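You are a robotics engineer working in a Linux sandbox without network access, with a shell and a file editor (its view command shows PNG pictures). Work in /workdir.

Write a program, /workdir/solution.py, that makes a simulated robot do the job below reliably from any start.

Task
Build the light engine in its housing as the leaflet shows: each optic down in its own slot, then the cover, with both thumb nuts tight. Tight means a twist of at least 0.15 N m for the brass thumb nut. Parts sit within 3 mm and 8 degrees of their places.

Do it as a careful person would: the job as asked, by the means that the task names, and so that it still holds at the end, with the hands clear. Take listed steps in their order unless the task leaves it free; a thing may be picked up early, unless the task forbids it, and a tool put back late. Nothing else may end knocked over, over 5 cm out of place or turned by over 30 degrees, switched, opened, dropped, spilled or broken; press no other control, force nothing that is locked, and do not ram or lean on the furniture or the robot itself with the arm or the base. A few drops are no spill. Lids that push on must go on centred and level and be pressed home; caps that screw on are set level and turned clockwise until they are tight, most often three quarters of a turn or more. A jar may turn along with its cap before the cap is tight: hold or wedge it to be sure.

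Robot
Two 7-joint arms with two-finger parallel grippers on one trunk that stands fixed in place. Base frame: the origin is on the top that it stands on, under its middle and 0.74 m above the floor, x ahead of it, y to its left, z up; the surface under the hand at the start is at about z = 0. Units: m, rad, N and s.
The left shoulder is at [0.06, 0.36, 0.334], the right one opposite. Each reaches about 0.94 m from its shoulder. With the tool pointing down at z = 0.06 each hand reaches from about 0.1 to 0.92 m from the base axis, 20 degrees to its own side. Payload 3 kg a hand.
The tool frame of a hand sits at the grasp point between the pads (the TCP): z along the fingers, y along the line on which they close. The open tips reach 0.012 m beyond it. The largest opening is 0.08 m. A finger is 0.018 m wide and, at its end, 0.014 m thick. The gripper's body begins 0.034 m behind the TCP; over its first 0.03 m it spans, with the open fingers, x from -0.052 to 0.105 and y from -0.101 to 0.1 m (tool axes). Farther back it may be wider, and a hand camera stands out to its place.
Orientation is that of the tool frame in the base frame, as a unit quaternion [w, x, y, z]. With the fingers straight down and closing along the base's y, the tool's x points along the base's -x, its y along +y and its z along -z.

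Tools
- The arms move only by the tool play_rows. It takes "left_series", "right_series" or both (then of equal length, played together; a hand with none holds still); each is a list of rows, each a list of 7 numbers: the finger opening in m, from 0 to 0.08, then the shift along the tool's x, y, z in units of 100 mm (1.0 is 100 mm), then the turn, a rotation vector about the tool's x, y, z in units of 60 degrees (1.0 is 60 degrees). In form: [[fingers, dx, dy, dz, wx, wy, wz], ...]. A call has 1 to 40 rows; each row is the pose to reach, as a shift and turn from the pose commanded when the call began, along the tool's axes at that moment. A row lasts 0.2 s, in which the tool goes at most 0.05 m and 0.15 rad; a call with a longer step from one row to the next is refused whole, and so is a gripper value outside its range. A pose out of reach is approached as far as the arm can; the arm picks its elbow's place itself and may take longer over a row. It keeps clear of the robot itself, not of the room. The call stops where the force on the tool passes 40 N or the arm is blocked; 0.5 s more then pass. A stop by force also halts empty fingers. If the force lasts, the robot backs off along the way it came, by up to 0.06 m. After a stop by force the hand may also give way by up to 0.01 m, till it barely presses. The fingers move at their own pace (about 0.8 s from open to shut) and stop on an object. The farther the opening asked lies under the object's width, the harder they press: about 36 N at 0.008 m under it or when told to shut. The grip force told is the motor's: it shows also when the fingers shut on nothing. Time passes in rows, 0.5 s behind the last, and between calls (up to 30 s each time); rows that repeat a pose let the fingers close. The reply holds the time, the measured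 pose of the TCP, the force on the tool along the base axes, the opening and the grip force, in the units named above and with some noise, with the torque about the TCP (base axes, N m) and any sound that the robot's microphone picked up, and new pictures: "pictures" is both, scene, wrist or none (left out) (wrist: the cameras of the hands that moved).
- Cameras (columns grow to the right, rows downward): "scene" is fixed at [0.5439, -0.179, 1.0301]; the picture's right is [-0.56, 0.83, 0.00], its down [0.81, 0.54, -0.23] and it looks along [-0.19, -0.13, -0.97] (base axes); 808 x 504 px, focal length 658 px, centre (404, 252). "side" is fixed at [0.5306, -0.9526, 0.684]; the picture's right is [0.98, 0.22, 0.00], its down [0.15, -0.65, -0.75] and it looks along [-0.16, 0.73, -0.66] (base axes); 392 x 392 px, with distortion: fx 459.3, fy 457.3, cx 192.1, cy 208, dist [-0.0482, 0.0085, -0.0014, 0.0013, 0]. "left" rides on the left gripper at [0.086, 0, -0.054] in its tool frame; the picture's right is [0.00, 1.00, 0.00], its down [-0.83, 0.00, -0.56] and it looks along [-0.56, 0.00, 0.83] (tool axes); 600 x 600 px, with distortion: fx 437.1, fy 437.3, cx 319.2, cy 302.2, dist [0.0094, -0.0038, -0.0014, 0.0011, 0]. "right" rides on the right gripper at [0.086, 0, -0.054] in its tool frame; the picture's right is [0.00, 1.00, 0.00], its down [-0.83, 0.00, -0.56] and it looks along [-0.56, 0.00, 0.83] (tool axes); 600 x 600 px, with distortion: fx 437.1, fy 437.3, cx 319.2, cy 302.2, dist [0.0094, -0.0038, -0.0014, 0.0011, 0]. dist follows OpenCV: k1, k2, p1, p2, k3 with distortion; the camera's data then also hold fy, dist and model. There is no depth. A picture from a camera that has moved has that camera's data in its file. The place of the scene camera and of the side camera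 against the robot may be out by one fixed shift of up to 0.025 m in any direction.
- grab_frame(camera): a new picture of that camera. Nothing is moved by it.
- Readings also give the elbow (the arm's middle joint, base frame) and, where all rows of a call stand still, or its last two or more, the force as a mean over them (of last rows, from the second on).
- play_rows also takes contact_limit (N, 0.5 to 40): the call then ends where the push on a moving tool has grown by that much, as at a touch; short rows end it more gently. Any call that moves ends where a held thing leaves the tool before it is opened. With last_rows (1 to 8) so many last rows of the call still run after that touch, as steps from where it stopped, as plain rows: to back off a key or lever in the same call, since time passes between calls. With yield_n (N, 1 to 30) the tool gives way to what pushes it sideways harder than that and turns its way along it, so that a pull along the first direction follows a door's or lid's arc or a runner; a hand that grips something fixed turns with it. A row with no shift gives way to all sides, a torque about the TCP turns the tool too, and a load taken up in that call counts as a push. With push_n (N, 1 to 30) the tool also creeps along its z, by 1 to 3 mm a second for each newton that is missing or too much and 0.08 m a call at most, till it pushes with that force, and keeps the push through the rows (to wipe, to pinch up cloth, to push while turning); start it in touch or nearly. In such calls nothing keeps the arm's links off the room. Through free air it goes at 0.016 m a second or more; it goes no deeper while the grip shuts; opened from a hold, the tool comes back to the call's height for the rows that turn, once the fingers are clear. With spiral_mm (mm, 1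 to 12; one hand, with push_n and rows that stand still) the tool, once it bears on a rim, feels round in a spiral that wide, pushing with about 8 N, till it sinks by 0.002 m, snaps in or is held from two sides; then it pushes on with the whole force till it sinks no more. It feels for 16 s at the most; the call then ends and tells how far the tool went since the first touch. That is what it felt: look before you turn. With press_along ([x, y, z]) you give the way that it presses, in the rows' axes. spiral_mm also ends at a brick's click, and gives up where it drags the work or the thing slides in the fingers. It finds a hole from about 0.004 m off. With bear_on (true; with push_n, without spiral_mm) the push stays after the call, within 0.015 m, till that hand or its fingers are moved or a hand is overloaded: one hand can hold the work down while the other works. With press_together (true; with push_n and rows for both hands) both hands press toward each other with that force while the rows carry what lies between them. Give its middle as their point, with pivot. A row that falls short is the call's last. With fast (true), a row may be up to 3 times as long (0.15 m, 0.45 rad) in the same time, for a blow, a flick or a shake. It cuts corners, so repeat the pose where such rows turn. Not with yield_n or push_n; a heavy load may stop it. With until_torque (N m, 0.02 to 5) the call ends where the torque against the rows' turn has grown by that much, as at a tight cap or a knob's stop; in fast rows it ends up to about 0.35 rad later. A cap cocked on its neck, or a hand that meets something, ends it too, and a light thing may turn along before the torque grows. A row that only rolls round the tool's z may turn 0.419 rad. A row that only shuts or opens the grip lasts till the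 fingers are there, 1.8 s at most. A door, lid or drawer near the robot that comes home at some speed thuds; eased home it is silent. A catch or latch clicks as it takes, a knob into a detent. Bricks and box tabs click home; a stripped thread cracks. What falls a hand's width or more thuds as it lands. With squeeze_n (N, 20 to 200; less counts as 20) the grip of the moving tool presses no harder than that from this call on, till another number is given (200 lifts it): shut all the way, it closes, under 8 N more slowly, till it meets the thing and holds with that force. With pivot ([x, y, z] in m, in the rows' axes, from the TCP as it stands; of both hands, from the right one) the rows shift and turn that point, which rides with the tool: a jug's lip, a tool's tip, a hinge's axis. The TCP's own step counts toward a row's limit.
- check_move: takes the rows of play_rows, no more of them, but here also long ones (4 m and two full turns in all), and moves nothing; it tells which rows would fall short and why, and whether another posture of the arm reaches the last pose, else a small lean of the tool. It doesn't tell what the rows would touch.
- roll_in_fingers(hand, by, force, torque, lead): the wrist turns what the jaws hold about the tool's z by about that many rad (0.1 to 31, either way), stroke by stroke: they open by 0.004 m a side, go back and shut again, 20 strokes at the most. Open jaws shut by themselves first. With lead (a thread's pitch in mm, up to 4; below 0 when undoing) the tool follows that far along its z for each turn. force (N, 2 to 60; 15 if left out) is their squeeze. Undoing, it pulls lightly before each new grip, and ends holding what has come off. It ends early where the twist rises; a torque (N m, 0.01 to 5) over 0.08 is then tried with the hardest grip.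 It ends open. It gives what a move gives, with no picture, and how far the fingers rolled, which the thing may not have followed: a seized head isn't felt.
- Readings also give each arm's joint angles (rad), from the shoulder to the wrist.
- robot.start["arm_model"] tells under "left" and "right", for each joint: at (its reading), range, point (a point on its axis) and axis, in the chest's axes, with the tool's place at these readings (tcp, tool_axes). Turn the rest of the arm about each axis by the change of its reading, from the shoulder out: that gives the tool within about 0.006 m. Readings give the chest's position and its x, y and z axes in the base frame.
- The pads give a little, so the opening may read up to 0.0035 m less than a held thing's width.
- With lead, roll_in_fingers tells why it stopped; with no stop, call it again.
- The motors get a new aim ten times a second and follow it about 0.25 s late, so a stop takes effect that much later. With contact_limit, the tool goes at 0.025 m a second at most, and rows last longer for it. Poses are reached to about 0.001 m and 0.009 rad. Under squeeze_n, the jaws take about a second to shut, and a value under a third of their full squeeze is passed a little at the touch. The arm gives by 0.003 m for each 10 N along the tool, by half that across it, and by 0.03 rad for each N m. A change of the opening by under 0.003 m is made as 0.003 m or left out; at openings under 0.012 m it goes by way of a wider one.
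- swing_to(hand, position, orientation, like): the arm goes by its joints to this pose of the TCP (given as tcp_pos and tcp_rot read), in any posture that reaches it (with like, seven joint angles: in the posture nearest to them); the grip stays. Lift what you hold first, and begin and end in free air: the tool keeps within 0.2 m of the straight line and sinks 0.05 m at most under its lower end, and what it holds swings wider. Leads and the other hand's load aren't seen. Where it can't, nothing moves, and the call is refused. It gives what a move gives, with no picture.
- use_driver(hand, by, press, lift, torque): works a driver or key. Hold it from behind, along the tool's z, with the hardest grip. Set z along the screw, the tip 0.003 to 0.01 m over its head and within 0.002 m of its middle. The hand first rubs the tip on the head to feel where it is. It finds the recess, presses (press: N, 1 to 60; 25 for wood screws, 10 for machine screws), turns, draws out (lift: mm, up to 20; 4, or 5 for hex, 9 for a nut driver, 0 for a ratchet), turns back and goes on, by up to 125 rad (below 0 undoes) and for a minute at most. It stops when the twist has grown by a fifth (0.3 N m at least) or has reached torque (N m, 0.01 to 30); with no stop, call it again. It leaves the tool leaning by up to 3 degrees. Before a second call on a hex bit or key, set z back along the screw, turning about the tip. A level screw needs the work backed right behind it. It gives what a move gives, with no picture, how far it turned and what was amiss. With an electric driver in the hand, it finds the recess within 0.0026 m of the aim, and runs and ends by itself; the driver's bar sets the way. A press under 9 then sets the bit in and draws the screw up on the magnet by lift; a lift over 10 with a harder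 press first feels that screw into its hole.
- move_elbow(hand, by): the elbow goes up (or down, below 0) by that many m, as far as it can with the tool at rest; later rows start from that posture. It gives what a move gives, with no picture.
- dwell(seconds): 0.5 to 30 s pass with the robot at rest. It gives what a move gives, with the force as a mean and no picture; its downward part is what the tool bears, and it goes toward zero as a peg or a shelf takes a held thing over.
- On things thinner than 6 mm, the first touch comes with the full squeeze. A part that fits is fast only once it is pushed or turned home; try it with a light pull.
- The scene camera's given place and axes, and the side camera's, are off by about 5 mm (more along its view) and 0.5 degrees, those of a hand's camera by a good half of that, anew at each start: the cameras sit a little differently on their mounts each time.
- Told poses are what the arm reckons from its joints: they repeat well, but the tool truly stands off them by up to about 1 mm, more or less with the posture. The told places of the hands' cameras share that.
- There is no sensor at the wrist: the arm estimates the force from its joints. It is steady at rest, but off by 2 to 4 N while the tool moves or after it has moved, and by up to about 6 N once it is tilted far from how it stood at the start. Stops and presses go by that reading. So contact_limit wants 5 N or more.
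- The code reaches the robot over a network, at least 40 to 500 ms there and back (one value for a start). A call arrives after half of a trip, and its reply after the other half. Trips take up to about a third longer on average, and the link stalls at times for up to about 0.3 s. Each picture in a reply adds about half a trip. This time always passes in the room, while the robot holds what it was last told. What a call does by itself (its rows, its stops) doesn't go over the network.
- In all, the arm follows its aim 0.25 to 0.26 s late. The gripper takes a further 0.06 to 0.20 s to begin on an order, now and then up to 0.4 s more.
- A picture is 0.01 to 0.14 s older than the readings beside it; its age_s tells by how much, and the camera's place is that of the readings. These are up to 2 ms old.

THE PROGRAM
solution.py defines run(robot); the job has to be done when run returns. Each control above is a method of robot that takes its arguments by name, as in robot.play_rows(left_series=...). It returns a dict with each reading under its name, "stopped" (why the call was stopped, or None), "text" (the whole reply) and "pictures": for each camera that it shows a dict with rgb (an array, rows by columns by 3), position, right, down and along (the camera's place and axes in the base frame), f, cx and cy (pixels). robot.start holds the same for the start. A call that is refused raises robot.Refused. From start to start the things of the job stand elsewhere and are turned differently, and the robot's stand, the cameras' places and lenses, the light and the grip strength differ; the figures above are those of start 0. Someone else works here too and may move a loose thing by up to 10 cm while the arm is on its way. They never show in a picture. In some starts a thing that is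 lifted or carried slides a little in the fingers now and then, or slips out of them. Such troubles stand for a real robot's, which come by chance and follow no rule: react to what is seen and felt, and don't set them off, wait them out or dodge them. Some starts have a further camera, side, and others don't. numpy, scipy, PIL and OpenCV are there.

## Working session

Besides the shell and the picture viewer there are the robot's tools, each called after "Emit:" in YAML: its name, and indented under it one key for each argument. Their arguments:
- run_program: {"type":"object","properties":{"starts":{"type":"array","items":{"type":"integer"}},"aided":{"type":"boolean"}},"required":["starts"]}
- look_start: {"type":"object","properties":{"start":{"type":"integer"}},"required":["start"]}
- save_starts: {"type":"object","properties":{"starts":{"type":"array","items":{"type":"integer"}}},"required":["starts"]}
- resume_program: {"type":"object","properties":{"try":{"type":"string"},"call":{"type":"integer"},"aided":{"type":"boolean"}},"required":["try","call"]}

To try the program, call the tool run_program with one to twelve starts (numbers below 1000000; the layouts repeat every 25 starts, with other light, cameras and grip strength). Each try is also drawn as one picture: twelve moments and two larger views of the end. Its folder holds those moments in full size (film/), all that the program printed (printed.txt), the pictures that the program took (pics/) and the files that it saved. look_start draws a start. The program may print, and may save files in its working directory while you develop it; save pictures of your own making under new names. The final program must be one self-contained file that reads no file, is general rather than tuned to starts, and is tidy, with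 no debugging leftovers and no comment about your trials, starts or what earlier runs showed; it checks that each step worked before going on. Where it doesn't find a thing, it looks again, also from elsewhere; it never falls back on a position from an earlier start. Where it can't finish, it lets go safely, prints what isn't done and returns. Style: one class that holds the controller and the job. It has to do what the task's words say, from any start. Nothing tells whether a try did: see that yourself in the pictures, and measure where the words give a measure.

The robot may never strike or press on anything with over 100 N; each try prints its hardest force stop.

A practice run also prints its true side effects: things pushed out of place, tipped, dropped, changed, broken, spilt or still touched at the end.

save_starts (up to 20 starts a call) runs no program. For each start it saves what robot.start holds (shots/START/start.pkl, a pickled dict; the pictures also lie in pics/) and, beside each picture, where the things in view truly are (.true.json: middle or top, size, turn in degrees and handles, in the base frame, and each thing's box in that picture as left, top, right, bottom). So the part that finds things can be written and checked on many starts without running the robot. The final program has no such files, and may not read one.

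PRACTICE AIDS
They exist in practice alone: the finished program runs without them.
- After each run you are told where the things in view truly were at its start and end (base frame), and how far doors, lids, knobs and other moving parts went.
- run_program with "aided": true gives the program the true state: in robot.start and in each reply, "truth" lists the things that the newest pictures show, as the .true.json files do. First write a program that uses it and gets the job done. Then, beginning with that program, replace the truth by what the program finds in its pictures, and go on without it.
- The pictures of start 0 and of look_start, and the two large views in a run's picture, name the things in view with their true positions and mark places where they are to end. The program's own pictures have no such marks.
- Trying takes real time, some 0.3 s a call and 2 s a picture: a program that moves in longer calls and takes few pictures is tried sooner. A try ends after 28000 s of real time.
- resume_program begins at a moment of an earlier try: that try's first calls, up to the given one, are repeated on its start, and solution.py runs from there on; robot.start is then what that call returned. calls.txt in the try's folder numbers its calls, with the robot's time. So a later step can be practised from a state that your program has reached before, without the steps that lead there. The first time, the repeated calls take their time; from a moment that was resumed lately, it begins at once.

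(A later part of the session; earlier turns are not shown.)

View /workdir/view/m1.png

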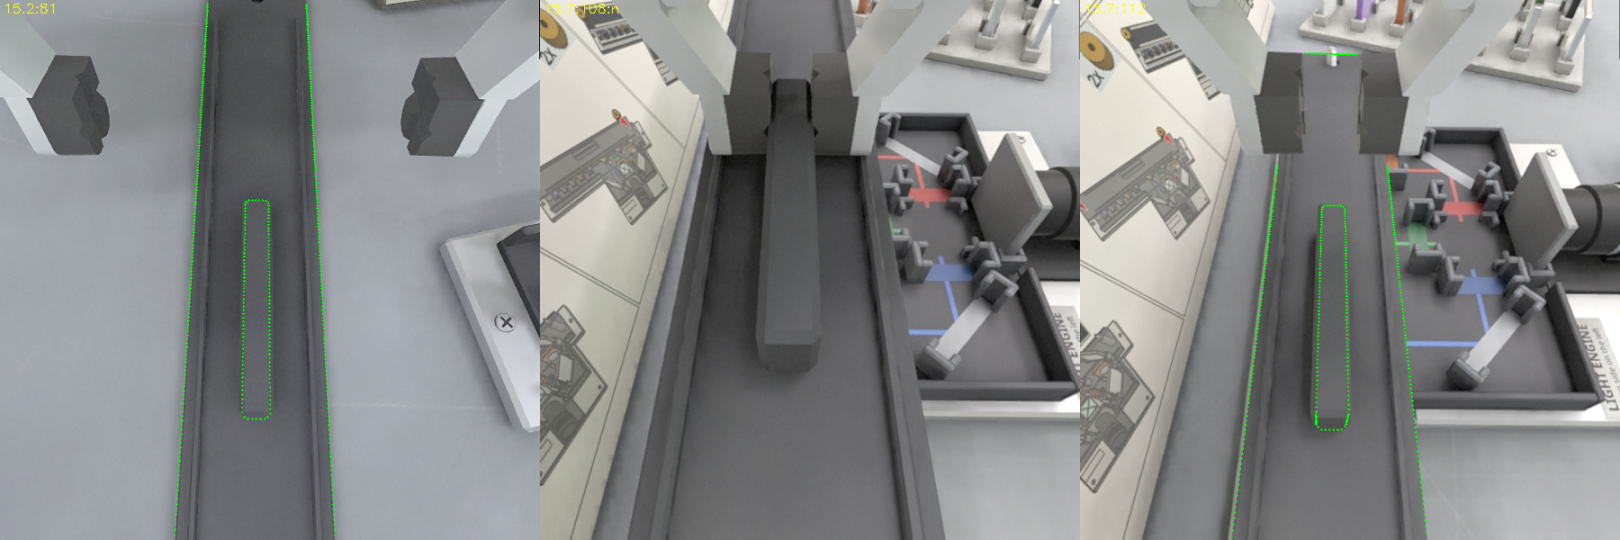

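```bash
cd /workdir && wc -l src/*.py && cat src/a_geom.py src/b_shapes.py
```

```text
  130 src/a_geom.py
  228 src/b_shapes.py
  255 src/c_vision.py
  149 src/d_arm.py
  290 src/e_ctrl.py
  259 src/f_job.py
 1311 total
"""Builds the light engine: sixteen optics into their slots, the cover, two thumb nuts.

Every thing is described by a few convex solids. These serve to find it in a
picture, to fit its outline there, and to keep hands and loads clear of it.
Lengths are in millimetres, angles in degrees, poses are 4 x 4 matrices.
"""

from contextlib import suppress
from functools import lru_cache
from itertools import product
from types import SimpleNamespace as Record

import cv2
import numpy as np
from numpy.linalg import inv, norm
from scipy.optimize import least_squares
from scipy.spatial.transform import Rotation

# ---------------------------------------------------------------- geometry

CORNERS = np.array(list(product((-1.0, 1.0), repeat=3)))
DOWN = np.diag([-1.0, 1.0, -1.0, 1.0])


def shift(x=0.0, y=0.0, z=0.0):
    pose = np.eye(4)
    pose[:3, 3] = x, y, z
    return pose


def turn(axis, degrees):
    i, j = {"x": (1, 2), "y": (2, 0), "z": (0, 1)}[axis]
    cos, sin = np.cos(np.radians(degrees)), np.sin(np.radians(degrees))
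    pose = np.eye(4)
    pose[i, i], pose[i, j], pose[j, i], pose[j, j] = cos, -sin, sin, cos
    return pose


def level(x, y, z=0.0, yaw=0.0):
    return shift(x, y, z) @ turn("z", yaw)


def nudge(step):
    """The pose of a shift and a rotation vector, given as six numbers."""
    pose = shift(*step[:3])
    pose[:3, :3] = Rotation.from_rotvec(step[3:], degrees=True).as_matrix()
    return pose


def step_of(pose):
    return np.r_[pose[:3, 3], Rotation.from_matrix(pose[:3, :3]).as_rotvec(degrees=True)]


def between(start, goal, pace=40.0):
    """Poses along the straight way to the goal, one for each row of a move."""
    step = step_of(inv(start) @ goal)
    count = int(max(norm(step[:3]) / pace, norm(step[3:]) / 8)) + 1
    return [start @ nudge(step * (index + 1) / count) for index in range(count)]


def carry(pose, points):
    return np.asarray(points) @ pose[:3, :3].T + pose[:3, 3]


def unit(vectors):
    return vectors / np.sqrt(np.square(vectors).sum(axis=-1, keepdims=True) + 1e-18)


def yaw_of(pose):
    return np.degrees(np.arctan2(pose[1, 0], pose[0, 0]))


def slant(pose):
    return np.degrees(np.arccos(np.clip(pose[2, 2], -1, 1)))


def distance(a, b):
    return norm(a[:3, 3] - b[:3, 3])


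def angle(a, b):
    return np.degrees(np.arccos(np.clip((np.sum(a[:3, :3] * b[:3, :3]) - 1) / 2, -1, 1)))


def boxes_of(shape, pose):
    """Boxes are a pair of arrays: their poses and their half sizes."""
    return pose @ shape.frames, shape.halves


def joined(groups):
    groups = [(np.zeros((0, 4, 4)), np.zeros((0, 3))), *groups]
    return np.concatenate([g[0] for g in groups]), np.concatenate([g[1] for g in groups])


def lowest(frames, halves):
    return np.min(frames[:, 2, 3] - np.sum(np.abs(frames[:, 2, :3]) * halves, axis=1))


def clearance(these, those, enough=40.0):
    """A lower bound of the gap between two sets of boxes, by separating axes."""
    (frames_a, halves_a), (frames_b, halves_b) = these, those
    apart = frames_a[:, None, :3, 3] - frames_b[None, :, :3, 3]
    outside = np.abs(np.einsum("abi,bij->abj", apart, frames_b[:, :3, :3])) - halves_b
    rough = norm(np.maximum(outside, 0), axis=2) - norm(halves_a, axis=1)[:, None]
    a, b = np.nonzero(rough < enough)
    if not len(a):
        return enough
    axes_a, axes_b = frames_a[a, :3, :3], frames_b[b, :3, :3]
    rows_a, rows_b = axes_a.transpose(0, 2, 1), axes_b.transpose(0, 2, 1)
    crossed = np.cross(rows_a[:, :, None], rows_b[:, None]).reshape(-1, 9, 3)
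    axes = np.concatenate([rows_a, rows_b, unit(crossed + 1e-7)], axis=1)
    gaps = (np.abs(axes @ apart[a, b, :, None])
            - np.abs(axes @ axes_a) @ halves_a[a, :, None]
            - np.abs(axes @ axes_b) @ halves_b[b, :, None])
    return min(enough, gaps.max(axis=(1, 2)).min())


def blocked(eye, points, boxes, margin=0.0):
    """Tells for each box and each point whether the box stands between it and the eye."""
    result = np.zeros((len(boxes[0]), len(points)), bool)
    rays = (points - eye).T
    for row, frame, half in zip(result, *boxes):
        origin = ((eye - frame[:3, 3]) @ frame[:3, :3])[:, None]
        pace = 1 / (frame[:3, :3].T @ rays + 1e-9)
        middle, spread = -origin * pace, (half + margin)[:, None] * np.abs(pace)
        enters, leaves = (middle - spread).max(axis=0), (middle + spread).min(axis=0)
        row[:] = (enters < leaves) & (enters < 1) & (leaves > 0)
    return result


# ---------------------------------------------------------------- shapes

# Colours are ratios to the colour of the table.
BLACK, DARK, GREY, WHITE = (.22, .22, .22), (.4, .4, .4), (.85, .87, .85), (1.45, 1.45, 1.45)
SILVER, GLASS, CYAN = (1.3, 1.32, 1.28), (1.2, 1.3, 1.3), (1.25, 1.38, 1.4)
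BEIGE, BRASS = (1.2, 1.15, 1.05), (1.65, 1.3, .48)
RED, GREEN, BLUE = (1.25, .28, .28), (.28, .8, .36), (.25, .45, .95)
ORANGE, PINK = (1.1, .5, .25), (1.4, .65, .9)
YELLOW, PURPLE = (1.4, 1.15, .25), (.65, .35, 1.0)


def solid(frame, half, points, colour, outline):
    """outline tells what shows of the solid's outline: None, all of it ("plain"),
    its long "sides", or the long sides of "bright" paint on a darker ground.
    """
    return Record(frame=frame, half=np.array(half, float), points=carry(frame, points),
                  colour=colour, outline=outline)


def block(xs, ys, zs, colour=GREY, outline=None, bevel=0.0, at=np.eye(4)):
    low, high = np.sort([xs, ys, zs]).T
    half = (high - low) / 2
    points = np.concatenate([CORNERS * (half - bevel * (1 - axis)) for axis in np.eye(3)])
    return solid(at @ shift(*(low + half)), half, np.unique(points, axis=0), colour, outline)


def drum(radius, zs, colour=GREY, outline=None, at=np.eye(4)):
    half = (zs[1] - zs[0]) / 2
    points = [(radius * np.cos(a), radius * np.sin(a), z)
              for a in np.radians(np.arange(0, 360, 10)) for z in (-half, half)]
    return solid(at @ shift(z=zs[0] + half), (radius, radius, half), points, colour, outline)


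def column(radius, zs, at=np.eye(4)):
    """An eight-sided stand-in for a round obstacle."""
    return [block(span(2 * radius), span(.83 * radius), zs, at=at @ turn("z", yaw))
            for yaw in (0, 45, 90, 135)]


def span(size):
    return -size / 2, size / 2


def shape(solids, period=360):
    """period is the turn about z after which the shape looks the same; 0 if it is round."""
    points = np.concatenate([s.points for s in solids])
    return Record(solids=solids, period=period, points=points,
                  middle=(points.min(axis=0) + points.max(axis=0)) / 2,
                  frames=np.array([s.frame for s in solids]),
                  halves=np.array([s.half for s in solids]))


# Flat optics: width, thickness and colour.
PLATES = {
    "red panel": (28, 6, RED), "green panel": (28, 6, GREEN), "blue panel": (28, 6, BLUE),
    "mirror": (42, 5, SILVER), "relay lens": (28, 6, ORANGE),
    "pink splitter": (42, 5, PINK), "yellow splitter": (42, 5, YELLOW),
    "lens array": (36, 6, GLASS), "ultraviolet filter": (36, 5, PURPLE),
    "condenser": (36, 8, BLACK), "converter": (36, 8, BRASS),
}
FLOOR, GUIDE_TOP, POST_TOP, STUD_TOP = 12.0, 27.0, 50.5, 63.0
COVER_THICKNESS = 4.0

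# The leaflet's steps in order, each with its place in the housing. The housing's
# origin lies under the prism; x runs away from the lamp, y away from the objective.
STEPS = [
    ("prism", level(0, 0, FLOOR)),
    ("red panel", level(24, 0, FLOOR, 90)),
    ("green panel", level(0, 24, FLOOR)),
    ("blue panel", level(-24, 0, FLOOR, 90)),
    ("mirror", level(-53, 0, FLOOR, -45)),
    ("mirror", level(53, 0, FLOOR, 45)),
    ("mirror", level(53, 68, FLOOR, -45)),
    ("relay lens", level(53, 34, FLOOR)),
    ("pink splitter", level(0, 68, FLOOR, -45)),
    ("yellow splitter", level(-53, 68, FLOOR, -45)),
    ("lens array", level(-170, 68, FLOOR, 90)),
    ("lens array", level(-146, 68, FLOOR, 90)),
    ("ultraviolet filter", level(-194, 68, FLOOR, 90)),
    ("condenser", level(-96, 68, FLOOR, 90)),
    ("converter", level(-122, 68, FLOOR, 90)),
    ("objective", level(0, -53, FLOOR)),
    ("cover", level(-62, 68, POST_TOP)),
    ("nut", level(-211, 68, POST_TOP + COVER_THICKNESS)),
    ("nut", level(87, 68, POST_TOP + COVER_THICKNESS)),
]

# The rack has a holder made to measure for each flat optic.
RACK_ROWS = {
    -33: ("mirror", "green panel", "lens array", "pink splitter", "relay lens",
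          "ultraviolet filter", "mirror"),
    33: ("condenser", "red panel", "yellow splitter", "lens array", "blue panel",
         "mirror", "converter"),
}
HOLDERS = [(name, level(x, 32 * (index - 3), 8))
           for x, row in RACK_ROWS.items() for index, name in enumerate(row)]


def guides(width, thickness, height, at, colour):
    return [block((side * (width / 2 - 3.7), side * (width / 2 + 3.3)), span(thickness + 6.6),
                  (0, height), colour, at=at) for side in (-1, 1)]


def plate_solids(name, at=np.eye(4)):
    width, thickness, colour = PLATES[name]
    if "panel" in name:
        return [block(span(width), span(thickness), (0, 36), WHITE, "plain", .8, at),
                block(span(18), span(thickness), (36, 51), colour, "plain", .8, at)]
    return [block(span(width), span(thickness), (0, 38), colour, "plain", .8, at)]


def housing_shape():
    solids = [block((-232, 109), (37, 99), (0, 8), WHITE, bevel=1.2),
              block((-82, 82), (-75, 37), (0, 8), WHITE, bevel=1.2),
              block((-219, 96), (41, 95), (8, FLOOR), DARK),
              block((-79, 79), (-33, 41), (8, FLOOR), DARK),
              block((-26, 26), (-75, -33), (8, FLOOR), DARK, "plain", .5)]
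    walls = [((-219, 96), (92, 95)), ((-219, -76), (41, 44)), ((76, 96), (41, 44)),
             ((-79, -76), (-33, 41)), ((76, 79), (-33, 41)),
             ((-79, -27), (-33, -30)), ((27, 79), (-33, -30))]
    solids += [block(xs, ys, (FLOOR, 22), BLACK) for xs, ys in walls]
    beams = [((-189, -176), (67, 69), WHITE), ((-164, -152), (67, 69), WHITE),
             ((-140, -129), (67, 69), WHITE), ((-115, -103), (67, 69), WHITE),
             ((-89, -62), (67, 69), WHITE), ((-44, -9), (67, 69), YELLOW),
             ((9, 44), (67, 69), RED), ((-54, -52), (9, 59), BLUE), ((-1, 1), (30, 59), GREEN),
             ((52, 54), (9, 28), RED), ((52, 54), (40, 59), RED),
             ((-44, -30), (-1, 1), BLUE), ((30, 44), (-1, 1), RED)]
    solids += [block(xs, ys, (FLOOR + .1, FLOOR + .1), colour, "bright") for xs, ys, colour in beams]
    for name, place in STEPS:
        if name in PLATES:
            width, thickness, colour = PLATES[name]
            solids += guides(width, thickness, GUIDE_TOP - FLOOR, place, DARK)
            if colour is not BLACK:
                solids.append(block(span(width), span(thickness + 3), (.2, .2), colour, "bright", at=place))
        elif name == "nut":
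            foot = shift(*place[:2, 3])
            solids += [drum(6.5, (FLOOR, POST_TOP), DARK, at=foot),
                       drum(2.5, (POST_TOP, STUD_TOP), SILVER, at=foot)]
    solids += guides(44, 5, 12, level(0, -25, FLOOR), DARK)
    solids += [block((8.3, 16.3), (8.3, 16.3), (FLOOR, 19), DARK, at=turn("z", yaw))
               for yaw in (0, 90, 180, 270)]
    return shape(solids)


def rack_shape():
    solids = [block(span(128), span(224), (0, 8), BEIGE, "plain", 1.2)]
    for name, place in HOLDERS:
        solids += guides(*PLATES[name][:2], 9, place, BEIGE)
    return shape(solids)


@lru_cache(maxsize=256)
def hand_shape(gap):
    """The gripper in the tool frame: the fingers first, then its body and camera."""
    fingers = [block(span(width), (side * (gap / 2 + inner), side * (gap / 2 + outer)), zs)
               for side in (-1, 1)
               for width, inner, outer, zs in ((18, 0, 14.5, (-7, 12)), (19, 8, 20, (-15, -7)),
                                               (21, 10, 25, (-24, -15)), (21, 10, 27, (-36, -24)))]
    body = [block(span(42), span(202), (-50, -34)), block(span(50), span(206), (-125, -50)),
            block((-52, 0), span(38), (-88, -42)),
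            block((-16, 16), span(34), (-24, 3), at=HAND_CAMERA),
            block((20, 92), span(14), (-100, -68))]
    return Record(frames=np.array([s.frame for s in fingers + body]),
                  halves=np.array([s.half for s in fingers + body]))


FINGER_BOXES = 8
CAMERA_TILT = 34.0
HAND_CAMERA = shift(86, 0, -54) @ turn("y", -CAMERA_TILT)
HOUSING, RACK = housing_shape(), rack_shape()
EASEL = shift(z=6) @ turn("x", 57)
LEAFLET = shape([block(span(420), (0, 297), (-2, 0), outline="plain", at=EASEL)])
MAST = shape(column(50, (0, 50)) + column(46, (50, 88))
             + [block((-112, 76), span(58), (88, 110)),
                block(span(36), span(36), (0, 900), at=shift(z=105) @ turn("y", -13))])
OUT_OF_BOUNDS = shape([block(span(4000), (460, 900), (0, 1500))])
ARM_BASE = shape(column(76, (0, 60)) + column(68, (60, 240)) + column(120, (240, 400))
                 + [block((-155, 0), span(190), (0, 80))])


# A pinch of this cost serves to shift a part on the bench, but not to build it in.
MAKESHIFT = 25.0


def pinch(point, axis, width, cost=0.0):
    """A way to hold a part: the pads meet at the point, closing along the axis."""
    return Record(point=np.array(point, float), axis=np.array(axis, float), width=width, cost=cost)


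def part_kinds():
    """For each kind of part its shape, its pinches and how deep it sinks into its place."""
    across, through = (1, 0, 0), (0, 1, 0)
    kinds = {}
    for name, (width, thickness, _) in PLATES.items():
        height = 49 if "panel" in name else 30
        pinches = [pinch((0, y, 29), across, width, abs(y)) for y in (0, -3, 3)]
        pinches += [pinch((x, 0, height), through, thickness, 12 + abs(x)) for x in (0, -3, 3)]
        pinches += [pinch((x, 0, height + 4), through, thickness, MAKESHIFT) for x in (0, -8, 8)]
        kinds[name] = Record(shape=shape(plate_solids(name), 180), pinches=pinches, depth=15)
    cross = [block(span(33), span(.1), (34.1, 34.1), PINK, at=turn("z", yaw)) for yaw in (45, 135)]
    kinds["prism"] = Record(
        shape=shape([block(span(26), span(26), (0, 34), CYAN, "plain", .8), *cross], 90),
        pinches=[pinch((0, 0, 26), axis, 26) for axis in (across, through)], depth=7)
    barrel = shift(z=20) @ turn("x", -90)
    kinds["objective"] = Record(
        shape=shape([block(span(44), (25.5, 30.5), (0, 40), GREY, "plain", .8),
                     drum(13.25, (8.7, 25.5), BLACK, "sides", barrel),
                     drum(15, (-9, 8.7), BLACK, "sides", barrel),
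                     drum(16, (-5.8, -4.2), SILVER, "plain", barrel),
                     drum(16.75, (-30, -9), DARK, "plain", barrel)]),
        pinches=[pinch((0, -15, 22), across, 33.5), pinch((0, 28, 32), across, 44, 10),
                 pinch((0, .25, 26), through, 60.5, MAKESHIFT)], depth=12)
    kinds["cover"] = Record(
        shape=shape([block(span(316), span(46), (0, COVER_THICKNESS), DARK, "plain"),
                     block(span(70), span(8), (COVER_THICKNESS, 18), DARK, "plain", 1.2)], 180),
        pinches=[pinch((x, 0, 18), through, 8, abs(x) / 2) for x in (0, -13, 13, -26, 26)]
        + [pinch((0, 0, 18), across, 70, MAKESHIFT)], depth=12.5)
    kinds["nut"] = Record(
        shape=shape([drum(7, (0, 5), BRASS, "plain"), drum(11, (5, 16), BRASS, "plain"),
                     drum(11, (16, 16.1), BRASS, "plain"), drum(2.3, (16.1, 16.2), BLACK, "plain")], 0),
        pinches=[pinch((0, 0, z), turn("z", yaw)[:3, 0], 22, cost)
                 for z, cost, pace in ((15, 0, 30), (20.5, MAKESHIFT, 15))
                 for yaw in range(0, 180, pace)], depth=9)
    return kinds


KINDS = part_kinds()
```

```bash
cd /workdir && cat src/c_vision.py src/d_arm.py
```

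```text
# ---------------------------------------------------------------- vision


def project(view, points, frame=None):
    """Pixels of points in the base frame."""
    frame = view.frame if frame is None else frame
    local = (points - frame[:3, 3]) @ frame[:3, :3]
    depth = np.maximum(local[..., 2], 1.0)
    x, y = local[..., 0] / depth, local[..., 1] / depth
    k1, k2, p1, p2, k3 = view.dist
    u, v = np.clip(x, -1, 1), np.clip(y, -1, 1)
    r = u * u + v * v
    gain = 1 + r * (k1 + r * (k2 + r * k3))
    return np.stack([view.fx * (x * gain + 2 * p1 * u * v + p2 * (r + 2 * u * u)) + view.cx,
                     view.fy * (y * gain + p1 * (r + 2 * v * v) + 2 * p2 * u * v) + view.cy], axis=-1)


def inside(view, pixels, border=3):
    size = np.array(view.image.shape[1::-1])
    return ((pixels > border) & (pixels < size - 1 - border)).all(axis=-1)


def colours_at(image, pixels):
    return cv2.remap(image, pixels.astype(np.float32), None, cv2.INTER_LINEAR,
                     borderMode=cv2.BORDER_REPLICATE)


def tones(ratios):
    """Lightness and two hues, all of them zero for the bare table."""
    red, green, blue = np.moveaxis(np.log((np.asarray(ratios, np.float32) + .25) / 1.25), -1, 0)
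    return np.stack([(red + green + blue) / 3, 2 * (red - green), red + green - 2 * blue], axis=-1)


def table_colour(view, covered):
    """The commonest colour of the bench in front of the robot."""
    points = np.array(list(product(range(100, 600, 10), range(-450, 450, 10), [0.0])))
    points = points[inside(view, project(view, points))]
    points = points[~blocked(view.frame[:3, 3], points, covered).any(axis=0)]
    colours = colours_at(view.image, project(view, points)[None]) if len(points) > 50 else view.image
    return np.median(colours, axis=(0, 1)) + .1


def plan_view(view, centre, radius, cell, covered):
    """The picture laid onto the table, as tones; what the covered boxes hide is blanked."""
    steps = np.arange(-int(radius / cell), int(radius / cell) + 1) * cell
    grid = np.stack(np.broadcast_arrays(centre[0] + steps, centre[1] + steps[:, None], 0.0), axis=-1)
    eye = view.frame[:3, 3]
    pixels = project(view, grid)
    seen = inside(view, pixels) & (norm(grid[..., :2] - eye[:2], axis=-1) < 1.7 * eye[2])
    thin = max(1, round(4 / cell))
    clear = seen[::thin, ::thin].copy()
    clear[clear] = ~blocked(eye, grid[::thin, ::thin][clear], covered, 3.0).any(axis=0)
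    seen &= np.kron(clear, np.ones((thin, thin), bool))[:len(steps), :len(steps)]
    if seen.sum() < 100:
        return None
    blur = max(.4, .4 * cell * view.fx / eye[2])
    flat = colours_at(cv2.GaussianBlur(view.image, (0, 0), blur), pixels)
    values = tones(flat / view.table)
    bare = seen & (np.abs(values[..., 0]) < .4) & (norm(values[..., 1:], axis=-1) < .12)
    window = (int(120 / cell),) * 2
    share = cv2.blur(bare.astype(np.float32), window)[..., None]
    values -= cv2.blur(values * bare[..., None], window) / (share + .02)
    return Record(values=values * seen[..., None], grid=grid, cell=cell, eye=eye, seen=seen)


def sketch(form, pose, plan, anchor, half):
    """Draws a shape as the plan view would show it; gives its tones and the area around it."""
    image = np.zeros((2 * half + 1, 2 * half + 1, 4), np.float32)
    eye = plan.eye
    points = carry(pose, form.points)
    cast = eye[:2] + (points[:, :2] - eye[:2]) * eye[2] / np.maximum(eye[2] - points[:, 2:], 20)
    pixels = np.round(((cast - anchor) / plan.cell + half) * 16).astype(np.int32)
    cuts = np.cumsum([len(s.points) for s in form.solids])[:-1]
    groups, heights = np.split(pixels, cuts), np.split(points[:, 2], cuts)
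    lit, shaded = tones(np.multiply.outer([1, .55], [s.colour for s in form.solids])).tolist()
    centres = carry(pose, form.frames[:, :3, 3])
    for index in np.argsort(centres[:, 2] - .001 * norm(centres - eye, axis=1)):
        corners = groups[index]
        if form.solids[index].outline == "plain":
            cv2.fillConvexPoly(image, cv2.convexHull(corners), (*shaded[index], 1), cv2.LINE_8, 4)
            corners = corners[heights[index] > heights[index].max() - 2]
        cv2.fillConvexPoly(image, cv2.convexHull(corners), (*lit[index], 1), cv2.LINE_8, 4)
    area = cv2.dilate(image[..., 3], cv2.getStructuringElement(cv2.MORPH_ELLIPSE, (9, 9)))
    return cv2.GaussianBlur(image[..., :3], (0, 0), .6), area


def detect(view, form, centre, radius, covered, rest=np.eye(4), sweep=360):
    """Seeks a shape that lies on the table as in rest, turned by up to sweep degrees.

    Gives (likeness, pose) pairs, the best first.
    """
    points = carry(rest, form.points)
    size, height = norm(points[:, :2], axis=1).max(), min(points[:, 2].max(), 50)
    cell = float(np.clip(size / 20, 1.5, 5))
    half = int((size + 1.2 * points[:, 2].max()) / cell) + 6
    tile = int(np.clip(3 * cell * view.frame[2, 3] / height, 20, 250) / cell)
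    plan = plan_view(view, centre, radius + (half + 2) * cell, cell, covered)
    if plan is None:
        return []
    energy = np.sum(plan.values ** 2, axis=-1)
    weight = np.where(plan.seen, 1, min(1, 30 / size)).astype(np.float32)
    stir = cv2.blur(energy, (int(size / cell) + 1,) * 2)
    last = len(energy) - half - 1

    def match(row, col, reach, yaws):
        top, left = max(row - reach, half), max(col - reach, half)
        window = np.s_[top - half:min(row + reach, last) + half + 1,
                       left - half:min(col + reach, last) + half + 1]
        anchor, found = plan.grid[row, col, :2], []
        for yaw in yaws:
            image, area = sketch(form, level(*anchor, 0, yaw) @ rest, plan, anchor, half)
            shared = cv2.matchTemplate(plan.values[window], image, cv2.TM_CCORR)
            total = (cv2.matchTemplate(energy[window], area, cv2.TM_CCORR)
                     + cv2.matchTemplate(weight[window], np.sum(image ** 2, axis=-1), cv2.TM_CCORR))
            _, best, _, (x, y) = cv2.minMaxLoc(2 * shared / total)
            found.append((best, top + y, left + x, yaw))
        return max(found)

    pace = float(np.clip(1200 / size, 7.5, 22.5))
    starts = range(min(half + tile, len(energy) // 2), last + tile, 2 * tile)
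    turns = np.arange(0, np.clip(form.period, 1, sweep), pace)
    rough = [match(min(row, last), min(col, last), tile, turns)
             for row, col in product(starts, repeat=2)
             if stir[max(row - tile, 0):row + tile, max(col - tile, 0):col + tile].max() > .012]
    results = []
    for _, row, col, yaw in sorted(rough, reverse=True)[:4]:
        likeness, row, col, yaw = match(row, col, 6, yaw + pace * np.linspace(-.75, .75, 7))
        results.append((likeness, level(*plan.grid[row, col], yaw) @ rest))
    return sorted(results, key=lambda result: -result[0])


def detect_leaflet(views, housing):
    """The pose behind the housing with paper on the sheet's lower half and none around it."""
    dice = np.random.default_rng(0)
    spots = dice.uniform((-260, -50, 0), (260, 150, 0), (500, 3))
    on_sheet, spots = (np.abs(spots[:, 0]) < 210) & (spots[:, 1] > 0), carry(EASEL, spots)
    maps = []
    for view in views:
        light, red, yellow = np.moveaxis(tones(cv2.blur(view.image, (3, 3)) / view.table), -1, 0)
        paper, table = (yellow > .15) & (np.abs(red) < .3), (yellow < .08) & (np.abs(light) < .25)
        maps.append(np.pad(np.dstack([paper, table])[1:-1, 1:-1], ((1, 1), (1, 1), (0, 0))))
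    best = np.array([-60.0, 190, 0, 0])
    for scale in (1, .4, .15, .05):
        trials = best + scale * dice.standard_normal((1000, 4)) * (80, 60, 0, 8)
        points = np.array([carry(housing @ level(*trial), spots) for trial in trials])
        paper, table = np.moveaxis(sum(colours_at(np.float32(marks), project(view, points))
                                       for view, marks in zip(views, maps)), -1, 0)
        best = trials[np.argmax(np.where(on_sheet, paper - .5 * table, -paper).sum(axis=1))]
    return housing @ level(*best)


def outline_samples(view, form, pose, covered):
    """Visible points on the outlines of a shape's solids, with their outward normals."""
    points, normals, owners = [], [], []
    for index, piece in enumerate(form.solids):
        if not piece.outline:
            continue
        corners = project(view, carry(pose, piece.points))
        ring = cv2.convexHull(corners.astype(np.float32), returnPoints=False)[:, 0]
        starts, ends = piece.points[ring], piece.points[np.roll(ring, -1)]
        lengths = norm(ends - starts, axis=1)
        pitch = 4 * distance(pose @ piece.frame, view.frame) / view.fx
        marks = np.arange(pitch / 2, lengths.sum(), pitch)
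        side = np.searchsorted(np.cumsum(lengths), marks)
        share = ((np.cumsum(lengths)[side] - marks) / lengths[side])[:, None]
        keep = (lengths[side] > 11.5) | (piece.outline == "plain")
        points.append((starts[side] * share + ends[side] * (1 - share))[keep])
        normals.append(unit(ends - starts)[side][keep])
        owners.append(np.full(keep.sum(), index))
    points, tangents, owners = map(np.concatenate, (points, normals, owners))
    world, eye = carry(pose, points), view.frame[:3, 3]
    pixels = project(view, world)
    normals = unit(project(view, carry(pose, points + tangents)) - pixels)[:, ::-1] * (1, -1)
    own = blocked(eye, world, boxes_of(form, pose), -.05)
    own[owners, np.arange(len(owners))] = False
    keep = inside(view, pixels) & ~own.any(axis=0) & ((world - eye) @ view.frame[:3, 2] > 20)
    keep[keep] = ~blocked(eye, world[keep] + 2 * unit(eye - world[keep]), covered, .5).any(axis=0)
    bright = np.array([s.outline == "bright" for s in form.solids])[owners]
    return Record(points=points[keep], pixels=pixels[keep], normals=normals[keep], bright=bright[keep])


def edge_strengths(view, samples, offsets):
    """How sharply the picture changes at each offset along each sample's normal."""
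    reach = np.r_[offsets[0] - 1, offsets[0] - .5, offsets, offsets[-1] + .5, offsets[-1] + 1]
    line = samples.pixels[:, None] + reach[:, None] * samples.normals[:, None]
    along = (samples.normals[:, ::-1] * (1, -1))[:, None]
    profile = np.mean([colours_at(view.image, line + k * along) for k in (-2, -1, 0, 1, 2)], axis=0)
    profile = np.sqrt(profile / view.table + .1)
    change = profile[:, :-4] - profile[:, 4:]
    lighter = change.mean(axis=2)
    strength = np.sqrt(lighter ** 2 + 2 * np.sum((change - lighter[..., None]) ** 2, axis=2))
    return np.where(samples.bright[:, None] & (lighter < 0), 0, strength)


def edge_peaks(strength, offsets):
    """The exact offset of each local maximum, and its worth from 0 to 1."""
    before, here, after = strength[:, :-2], strength[:, 1:-1], strength[:, 2:]
    peak = (here >= before) & (here > after) & (here > .012)
    exact = offsets[1:-1] + .25 * (before - after) / np.minimum(before - 2 * here + after, -1e-6) * peak
    rival = cv2.dilate(here, np.ones((1, 13), np.uint8))
    return exact, peak * here / (here + .03) * np.sqrt(here / (rival + 1e-6))


def fit(views, form, pose, slack, covered, axes=np.eye(4)):
    """Moves a shape until its outline lies on the edges in the pictures.

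    slack holds the doubt about the pose along and about the given axes. The result
    tells the pose, the share of the outline that met an edge, and the matches.
    """
    pivot = axes.copy()
    pivot[:3, 3] = carry(pose, form.middle)
    slack = np.asarray(slack, float)
    dice = np.random.default_rng(0)
    step, result = np.zeros(6), Record(pose=pose, support=0.0, count=0, matches=[])
    for stage in range(4):
        current = pivot @ nudge(step * slack) @ inv(pivot) @ pose
        seen = [(v, outline_samples(v, form, current, joined([covered, v.robot]))) for v in views]
        seen = [(view, samples) for view, samples in seen if len(samples.points)]
        if sum(len(samples.points) for _, samples in seen) < 12:
            return result
        moves = [pivot @ nudge((step + .01 * e) * slack) @ inv(pivot) @ pose for e in np.eye(6)]
        slopes = np.concatenate([
            np.stack([np.sum((project(view, carry(m, s.points)) - s.pixels) * s.normals, axis=1)
                      for m in moves], axis=1) * 100 for view, s in seen])
        spread = (1.0, .3, 0, 0)[stage]
        reach = int(np.clip(2.5 * spread * norm(slopes, axis=1).max(), 6, 60))
        offsets = np.arange(-reach, reach + .1, .5)
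        exact, worth = edge_peaks(np.concatenate([edge_strengths(*pair, offsets) for pair in seen]), offsets)
        rows, change = np.arange(len(worth)), np.zeros(6)
        for scale, blur in ((spread, 1.8), (spread / 3, 1.2), (spread / 8, .8)) if spread else ():
            field = np.max([np.roll(worth, k, axis=1) * np.exp(-(k / 2 / blur) ** 2 / 2)
                            for k in range(-8, 9)], axis=0)
            field[:, [0, -1]] = 0
            trials = np.vstack([change, change + scale * dice.standard_normal((3000, 6))])
            some = rows[::len(rows) // 300 + 1]
            cells = np.clip(np.round(2 * (trials @ slopes[some].T + reach)) - 1, 0, worth.shape[1] - 1)
            merit = field[some, cells.astype(int)].mean(axis=1)
            change = trials[np.argmax(merit - .004 * np.sum((step + trials)[:, slack > 0] ** 2, axis=1))]
        for width in (1.5, 1.0, .7, .7):
            misses = exact - (slopes @ change)[:, None]
            best = np.argmax(worth * np.exp(-(misses / (2 * width)) ** 2 / 2), axis=1)
            miss, target = misses[rows, best], exact[rows, best]
            weight = worth[rows, best] / (1 + (miss / width) ** 2) ** 2
            normal = slopes.T @ (slopes * weight[:, None]) + np.eye(6)
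            change = np.linalg.solve(normal, slopes.T @ (weight * target) - step)
        step = step + change
    met = (np.abs(miss) < 1.2) & (worth[rows, best] > .3)
    cuts = np.cumsum([len(samples.points) for _, samples in seen])[:-1]
    matches = [Record(view=view, points=s.points[ok], normals=s.normals[ok],
                      pixels=(s.pixels + offset[:, None] * s.normals)[ok])
               for (view, s), ok, offset in zip(seen, np.split(met, cuts), np.split(target, cuts))]
    return Record(pose=pivot @ nudge(step * slack) @ inv(pivot) @ pose, support=met.mean(),
                  count=len(met), matches=matches, doubt=np.sqrt(np.diag(inv(normal))) * slack)


# ---------------------------------------------------------------- arms

STAND_OFF, LIFT, SLIDE = 45.0, 34.0, 14.0


def polar(arm, pose):
    """A tool pose as bearing and radius from the shoulder, height, wrist twist and lean."""
    x, y = pose[:2, 3] - arm.shoulder[:2]
    bearing = np.degrees(np.arctan2(y, x))
    local = turn("z", -bearing) @ pose @ DOWN
    lean = unit(np.array([-local[1, 2], local[0, 2], 0])) * slant(local)
    twist = (yaw_of(nudge([0, 0, 0, *-lean]) @ local) - arm.twist + 180) % 360 - 180
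    return np.array([bearing, np.hypot(x, y), pose[2, 3], twist, *lean[:2]])


def from_polar(arm, place):
    bearing, radius, height, twist, *lean = place
    return (level(*arm.shoulder[:2], 0, bearing) @ nudge([radius, 0, height, *lean, 0])
            @ turn("z", twist + arm.twist) @ DOWN)


def arc(arm, start, goal):
    """Poses between two polar places, two for each row of a move."""
    change = goal - start
    length = norm([np.radians(change[0]) * max(start[1], goal[1]), *change[1:3]])
    leaning = np.radians(norm(start[4:]) + norm(goal[4:]))
    spin = abs(change[0] + change[3]) + norm(change[4:]) + abs(change[0]) * leaning
    count = 2 * int(np.ceil(max(length / 44, spin / 8)))
    return [from_polar(arm, start + change * (index + 1) / count) for index in range(count)]


def posture(arm, pose):
    """Where wrist and elbow are for a tool pose, with the elbow up.

    The strain is 0 for a pose in easy reach and rises to 1 where a joint is at its end.
    """
    axis = pose[:3, 2]
    top = pose[:3, 3] - 207 * axis
    ahead = forearm = unit((top - arm.shoulder) * (1, 1, 0))
    for _ in range(3):
        heading = forearm + .7 * ahead
        offset = unit(heading - (heading @ axis) * axis)
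        wrist = top - 88 * offset
        stretch, along = norm(wrist - arm.shoulder), unit(wrist - arm.shoulder)
        up = unit((0, 0, 1) - along[2] * along)
        run = min((327 ** 2 - 393 ** 2 + stretch ** 2) / (2 * stretch), 327)
        rise = np.sqrt(max(327 ** 2 - run ** 2, 0))
        dip = np.arctan2(rise, stretch - run) + np.radians(12)
        forearm = np.cos(dip) * along - np.sin(dip) * up
    bend = np.degrees(np.arctan2(forearm @ offset, forearm @ axis))
    twist = np.degrees(np.arctan2(-offset @ pose[:3, 1], -offset @ pose[:3, 0]))
    strain = max(0, (236 - stretch) / 18, (stretch - 660) / 45, (-15 - bend) / 15,
                 (abs((twist - arm.twist + 180) % 360 - 180) - 125) / 30)
    return Record(wrist=wrist, elbow=arm.shoulder + run * along + rise * up, strain=strain)


def strain(arm, *poses):
    return max(posture(arm, pose).strain for pose in poses)


def limb(start, end, radius):
    along = unit(end - start)
    across = unit(np.cross(along, (.01, .02, 1)))
    frame = shift(*(start + end) / 2)
    frame[:3, :3] = np.transpose([along, across, np.cross(along, across)])
    return frame[None], np.array([[norm(end - start) / 2 + .7 * radius, radius, radius]])


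def link_boxes(arm, pose, elbow=None):
    """The links of an arm; unless it is given, the elbow is taken to be up."""
    joints = posture(arm, pose)
    elbow = joints.elbow if elbow is None else elbow
    return joined([limb(*carry(pose, [(0, 0, -165), (0, 0, -250)]), 65),
                   limb(joints.wrist, elbow, 75), limb(elbow, arm.shoulder, 75)])


def arm_boxes(arm, pose, gap, elbow):
    return joined([boxes_of(hand_shape(gap), pose), link_boxes(arm, pose, elbow)])


def effort(arm, tool, gap, gap_at):
    """How awkward it is for an arm to take or leave something at a pose."""
    worst = strain(arm, tool, tool @ shift(z=-STAND_OFF), shift(z=LIFT) @ tool)
    if worst >= 1:
        return np.inf
    free = min(gap_at(tool @ shift(z=-back), gap) for back in (0, 20))
    return 20 * worst + 25 / free if free > .9 else np.inf


def route(arm, start, goal, gap_at):
    """A free way that rises, swings round the shoulder and sinks to the goal.

    Low ways that rise and sink straight are tried first, then ever wider detours.
    """
    limits = [(end, gap_at(end) - 1) for end in (start, goal)]
    strained = max(1, strain(arm, start) + .2)

    def free(pose, margin):
        needed = min(gap + .2 * norm((pose - end)[:2, 3]) + .1 * angle(pose, end) for end, gap in limits)
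        return strain(arm, pose) < strained and gap_at(pose) >= min(needed, margin)

    def passable(here, there, margin):
        poses = arc(arm, here, there)[::-1]
        return all(free(pose, margin) for first in (0, 2, 1, 3) for pose in poses[first::4])

    ends = np.array([polar(arm, start), polar(arm, goal)])
    dice, reached = np.random.default_rng(0), ([], [])
    for scatter, height in product(np.arange(0, 1.2, .1) ** .5, (0, 100, 125, 160, 220, 320, 440)):
        margin = 10 - 5 * scatter
        tops = ends + scatter * (dice.standard_normal((2, 6)) * (9, 70, 0, 0, 0, 0)
                                 + dice.uniform(0, .5, (2, 6)) * (ends[::-1] - ends))
        tops[:, 2] = np.maximum(ends[:, 2], height)
        for side, top in enumerate(tops):
            if not passable(ends[side], top, margin):
                continue
            reached[side].append(top)
            for other in sorted(reached[1 - side][::-1], key=lambda place: abs(place[2] - top[2]))[:3]:
                if passable(top, other, margin):
                    stops = [ends[0], *((other, top) if side else (top, other)), ends[1]]
                    legs = [arc(arm, *pair) for pair in zip(stops, stops[1:])]
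                    return [pose for leg in legs for pose in leg[1::2] + leg[-1:]] or [goal]
    return None


def camera_pose(target, heading, tilt, range_):
    """The tool pose that puts the target in the middle of the hand's picture."""
    return level(*target, heading) @ DOWN @ turn("y", tilt) @ inv(
        shift(*carry(HAND_CAMERA, (0, 0, range_))))


def grips_of(part, pose, final):
    """The tool poses in a part's frame that can hold it as it lies, each with its cost."""
    steepest = 60 if not final else 0 if part.name == "nut" else 30
    pinches = [hold for hold in KINDS[part.name].pinches if hold.cost < MAKESHIFT or not final]
    for hold, sign, tilt in product(pinches, (1, -1), range(-steepest, steepest + 1, 15)):
        grip = level(*hold.point, np.degrees(np.arctan2(-sign * hold.axis[0], sign * hold.axis[1])))
        tool, hand = pose @ grip @ DOWN @ turn("y", tilt), hand_shape(hold.width + 2)
        if slant(tool @ DOWN) < 62:
            frames, halves = boxes_of(hand, tool)
            tool = shift(z=max(0, 1.5 - lowest(frames[:FINGER_BOXES], halves[:FINGER_BOXES]))) @ tool
            if not part.form.period or clearance(boxes_of(hand, tool), boxes_of(part.form, pose)) > 0:
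                yield Record(pose=inv(pose) @ tool, width=hold.width, cost=hold.cost + .5 * abs(tilt))


def likes_of(part, pose):
    """The poses in which a part looks the same as in the given one."""
    return [pose @ turn("z", yaw) for yaw in range(0, 360, part.form.period or 30)]
```

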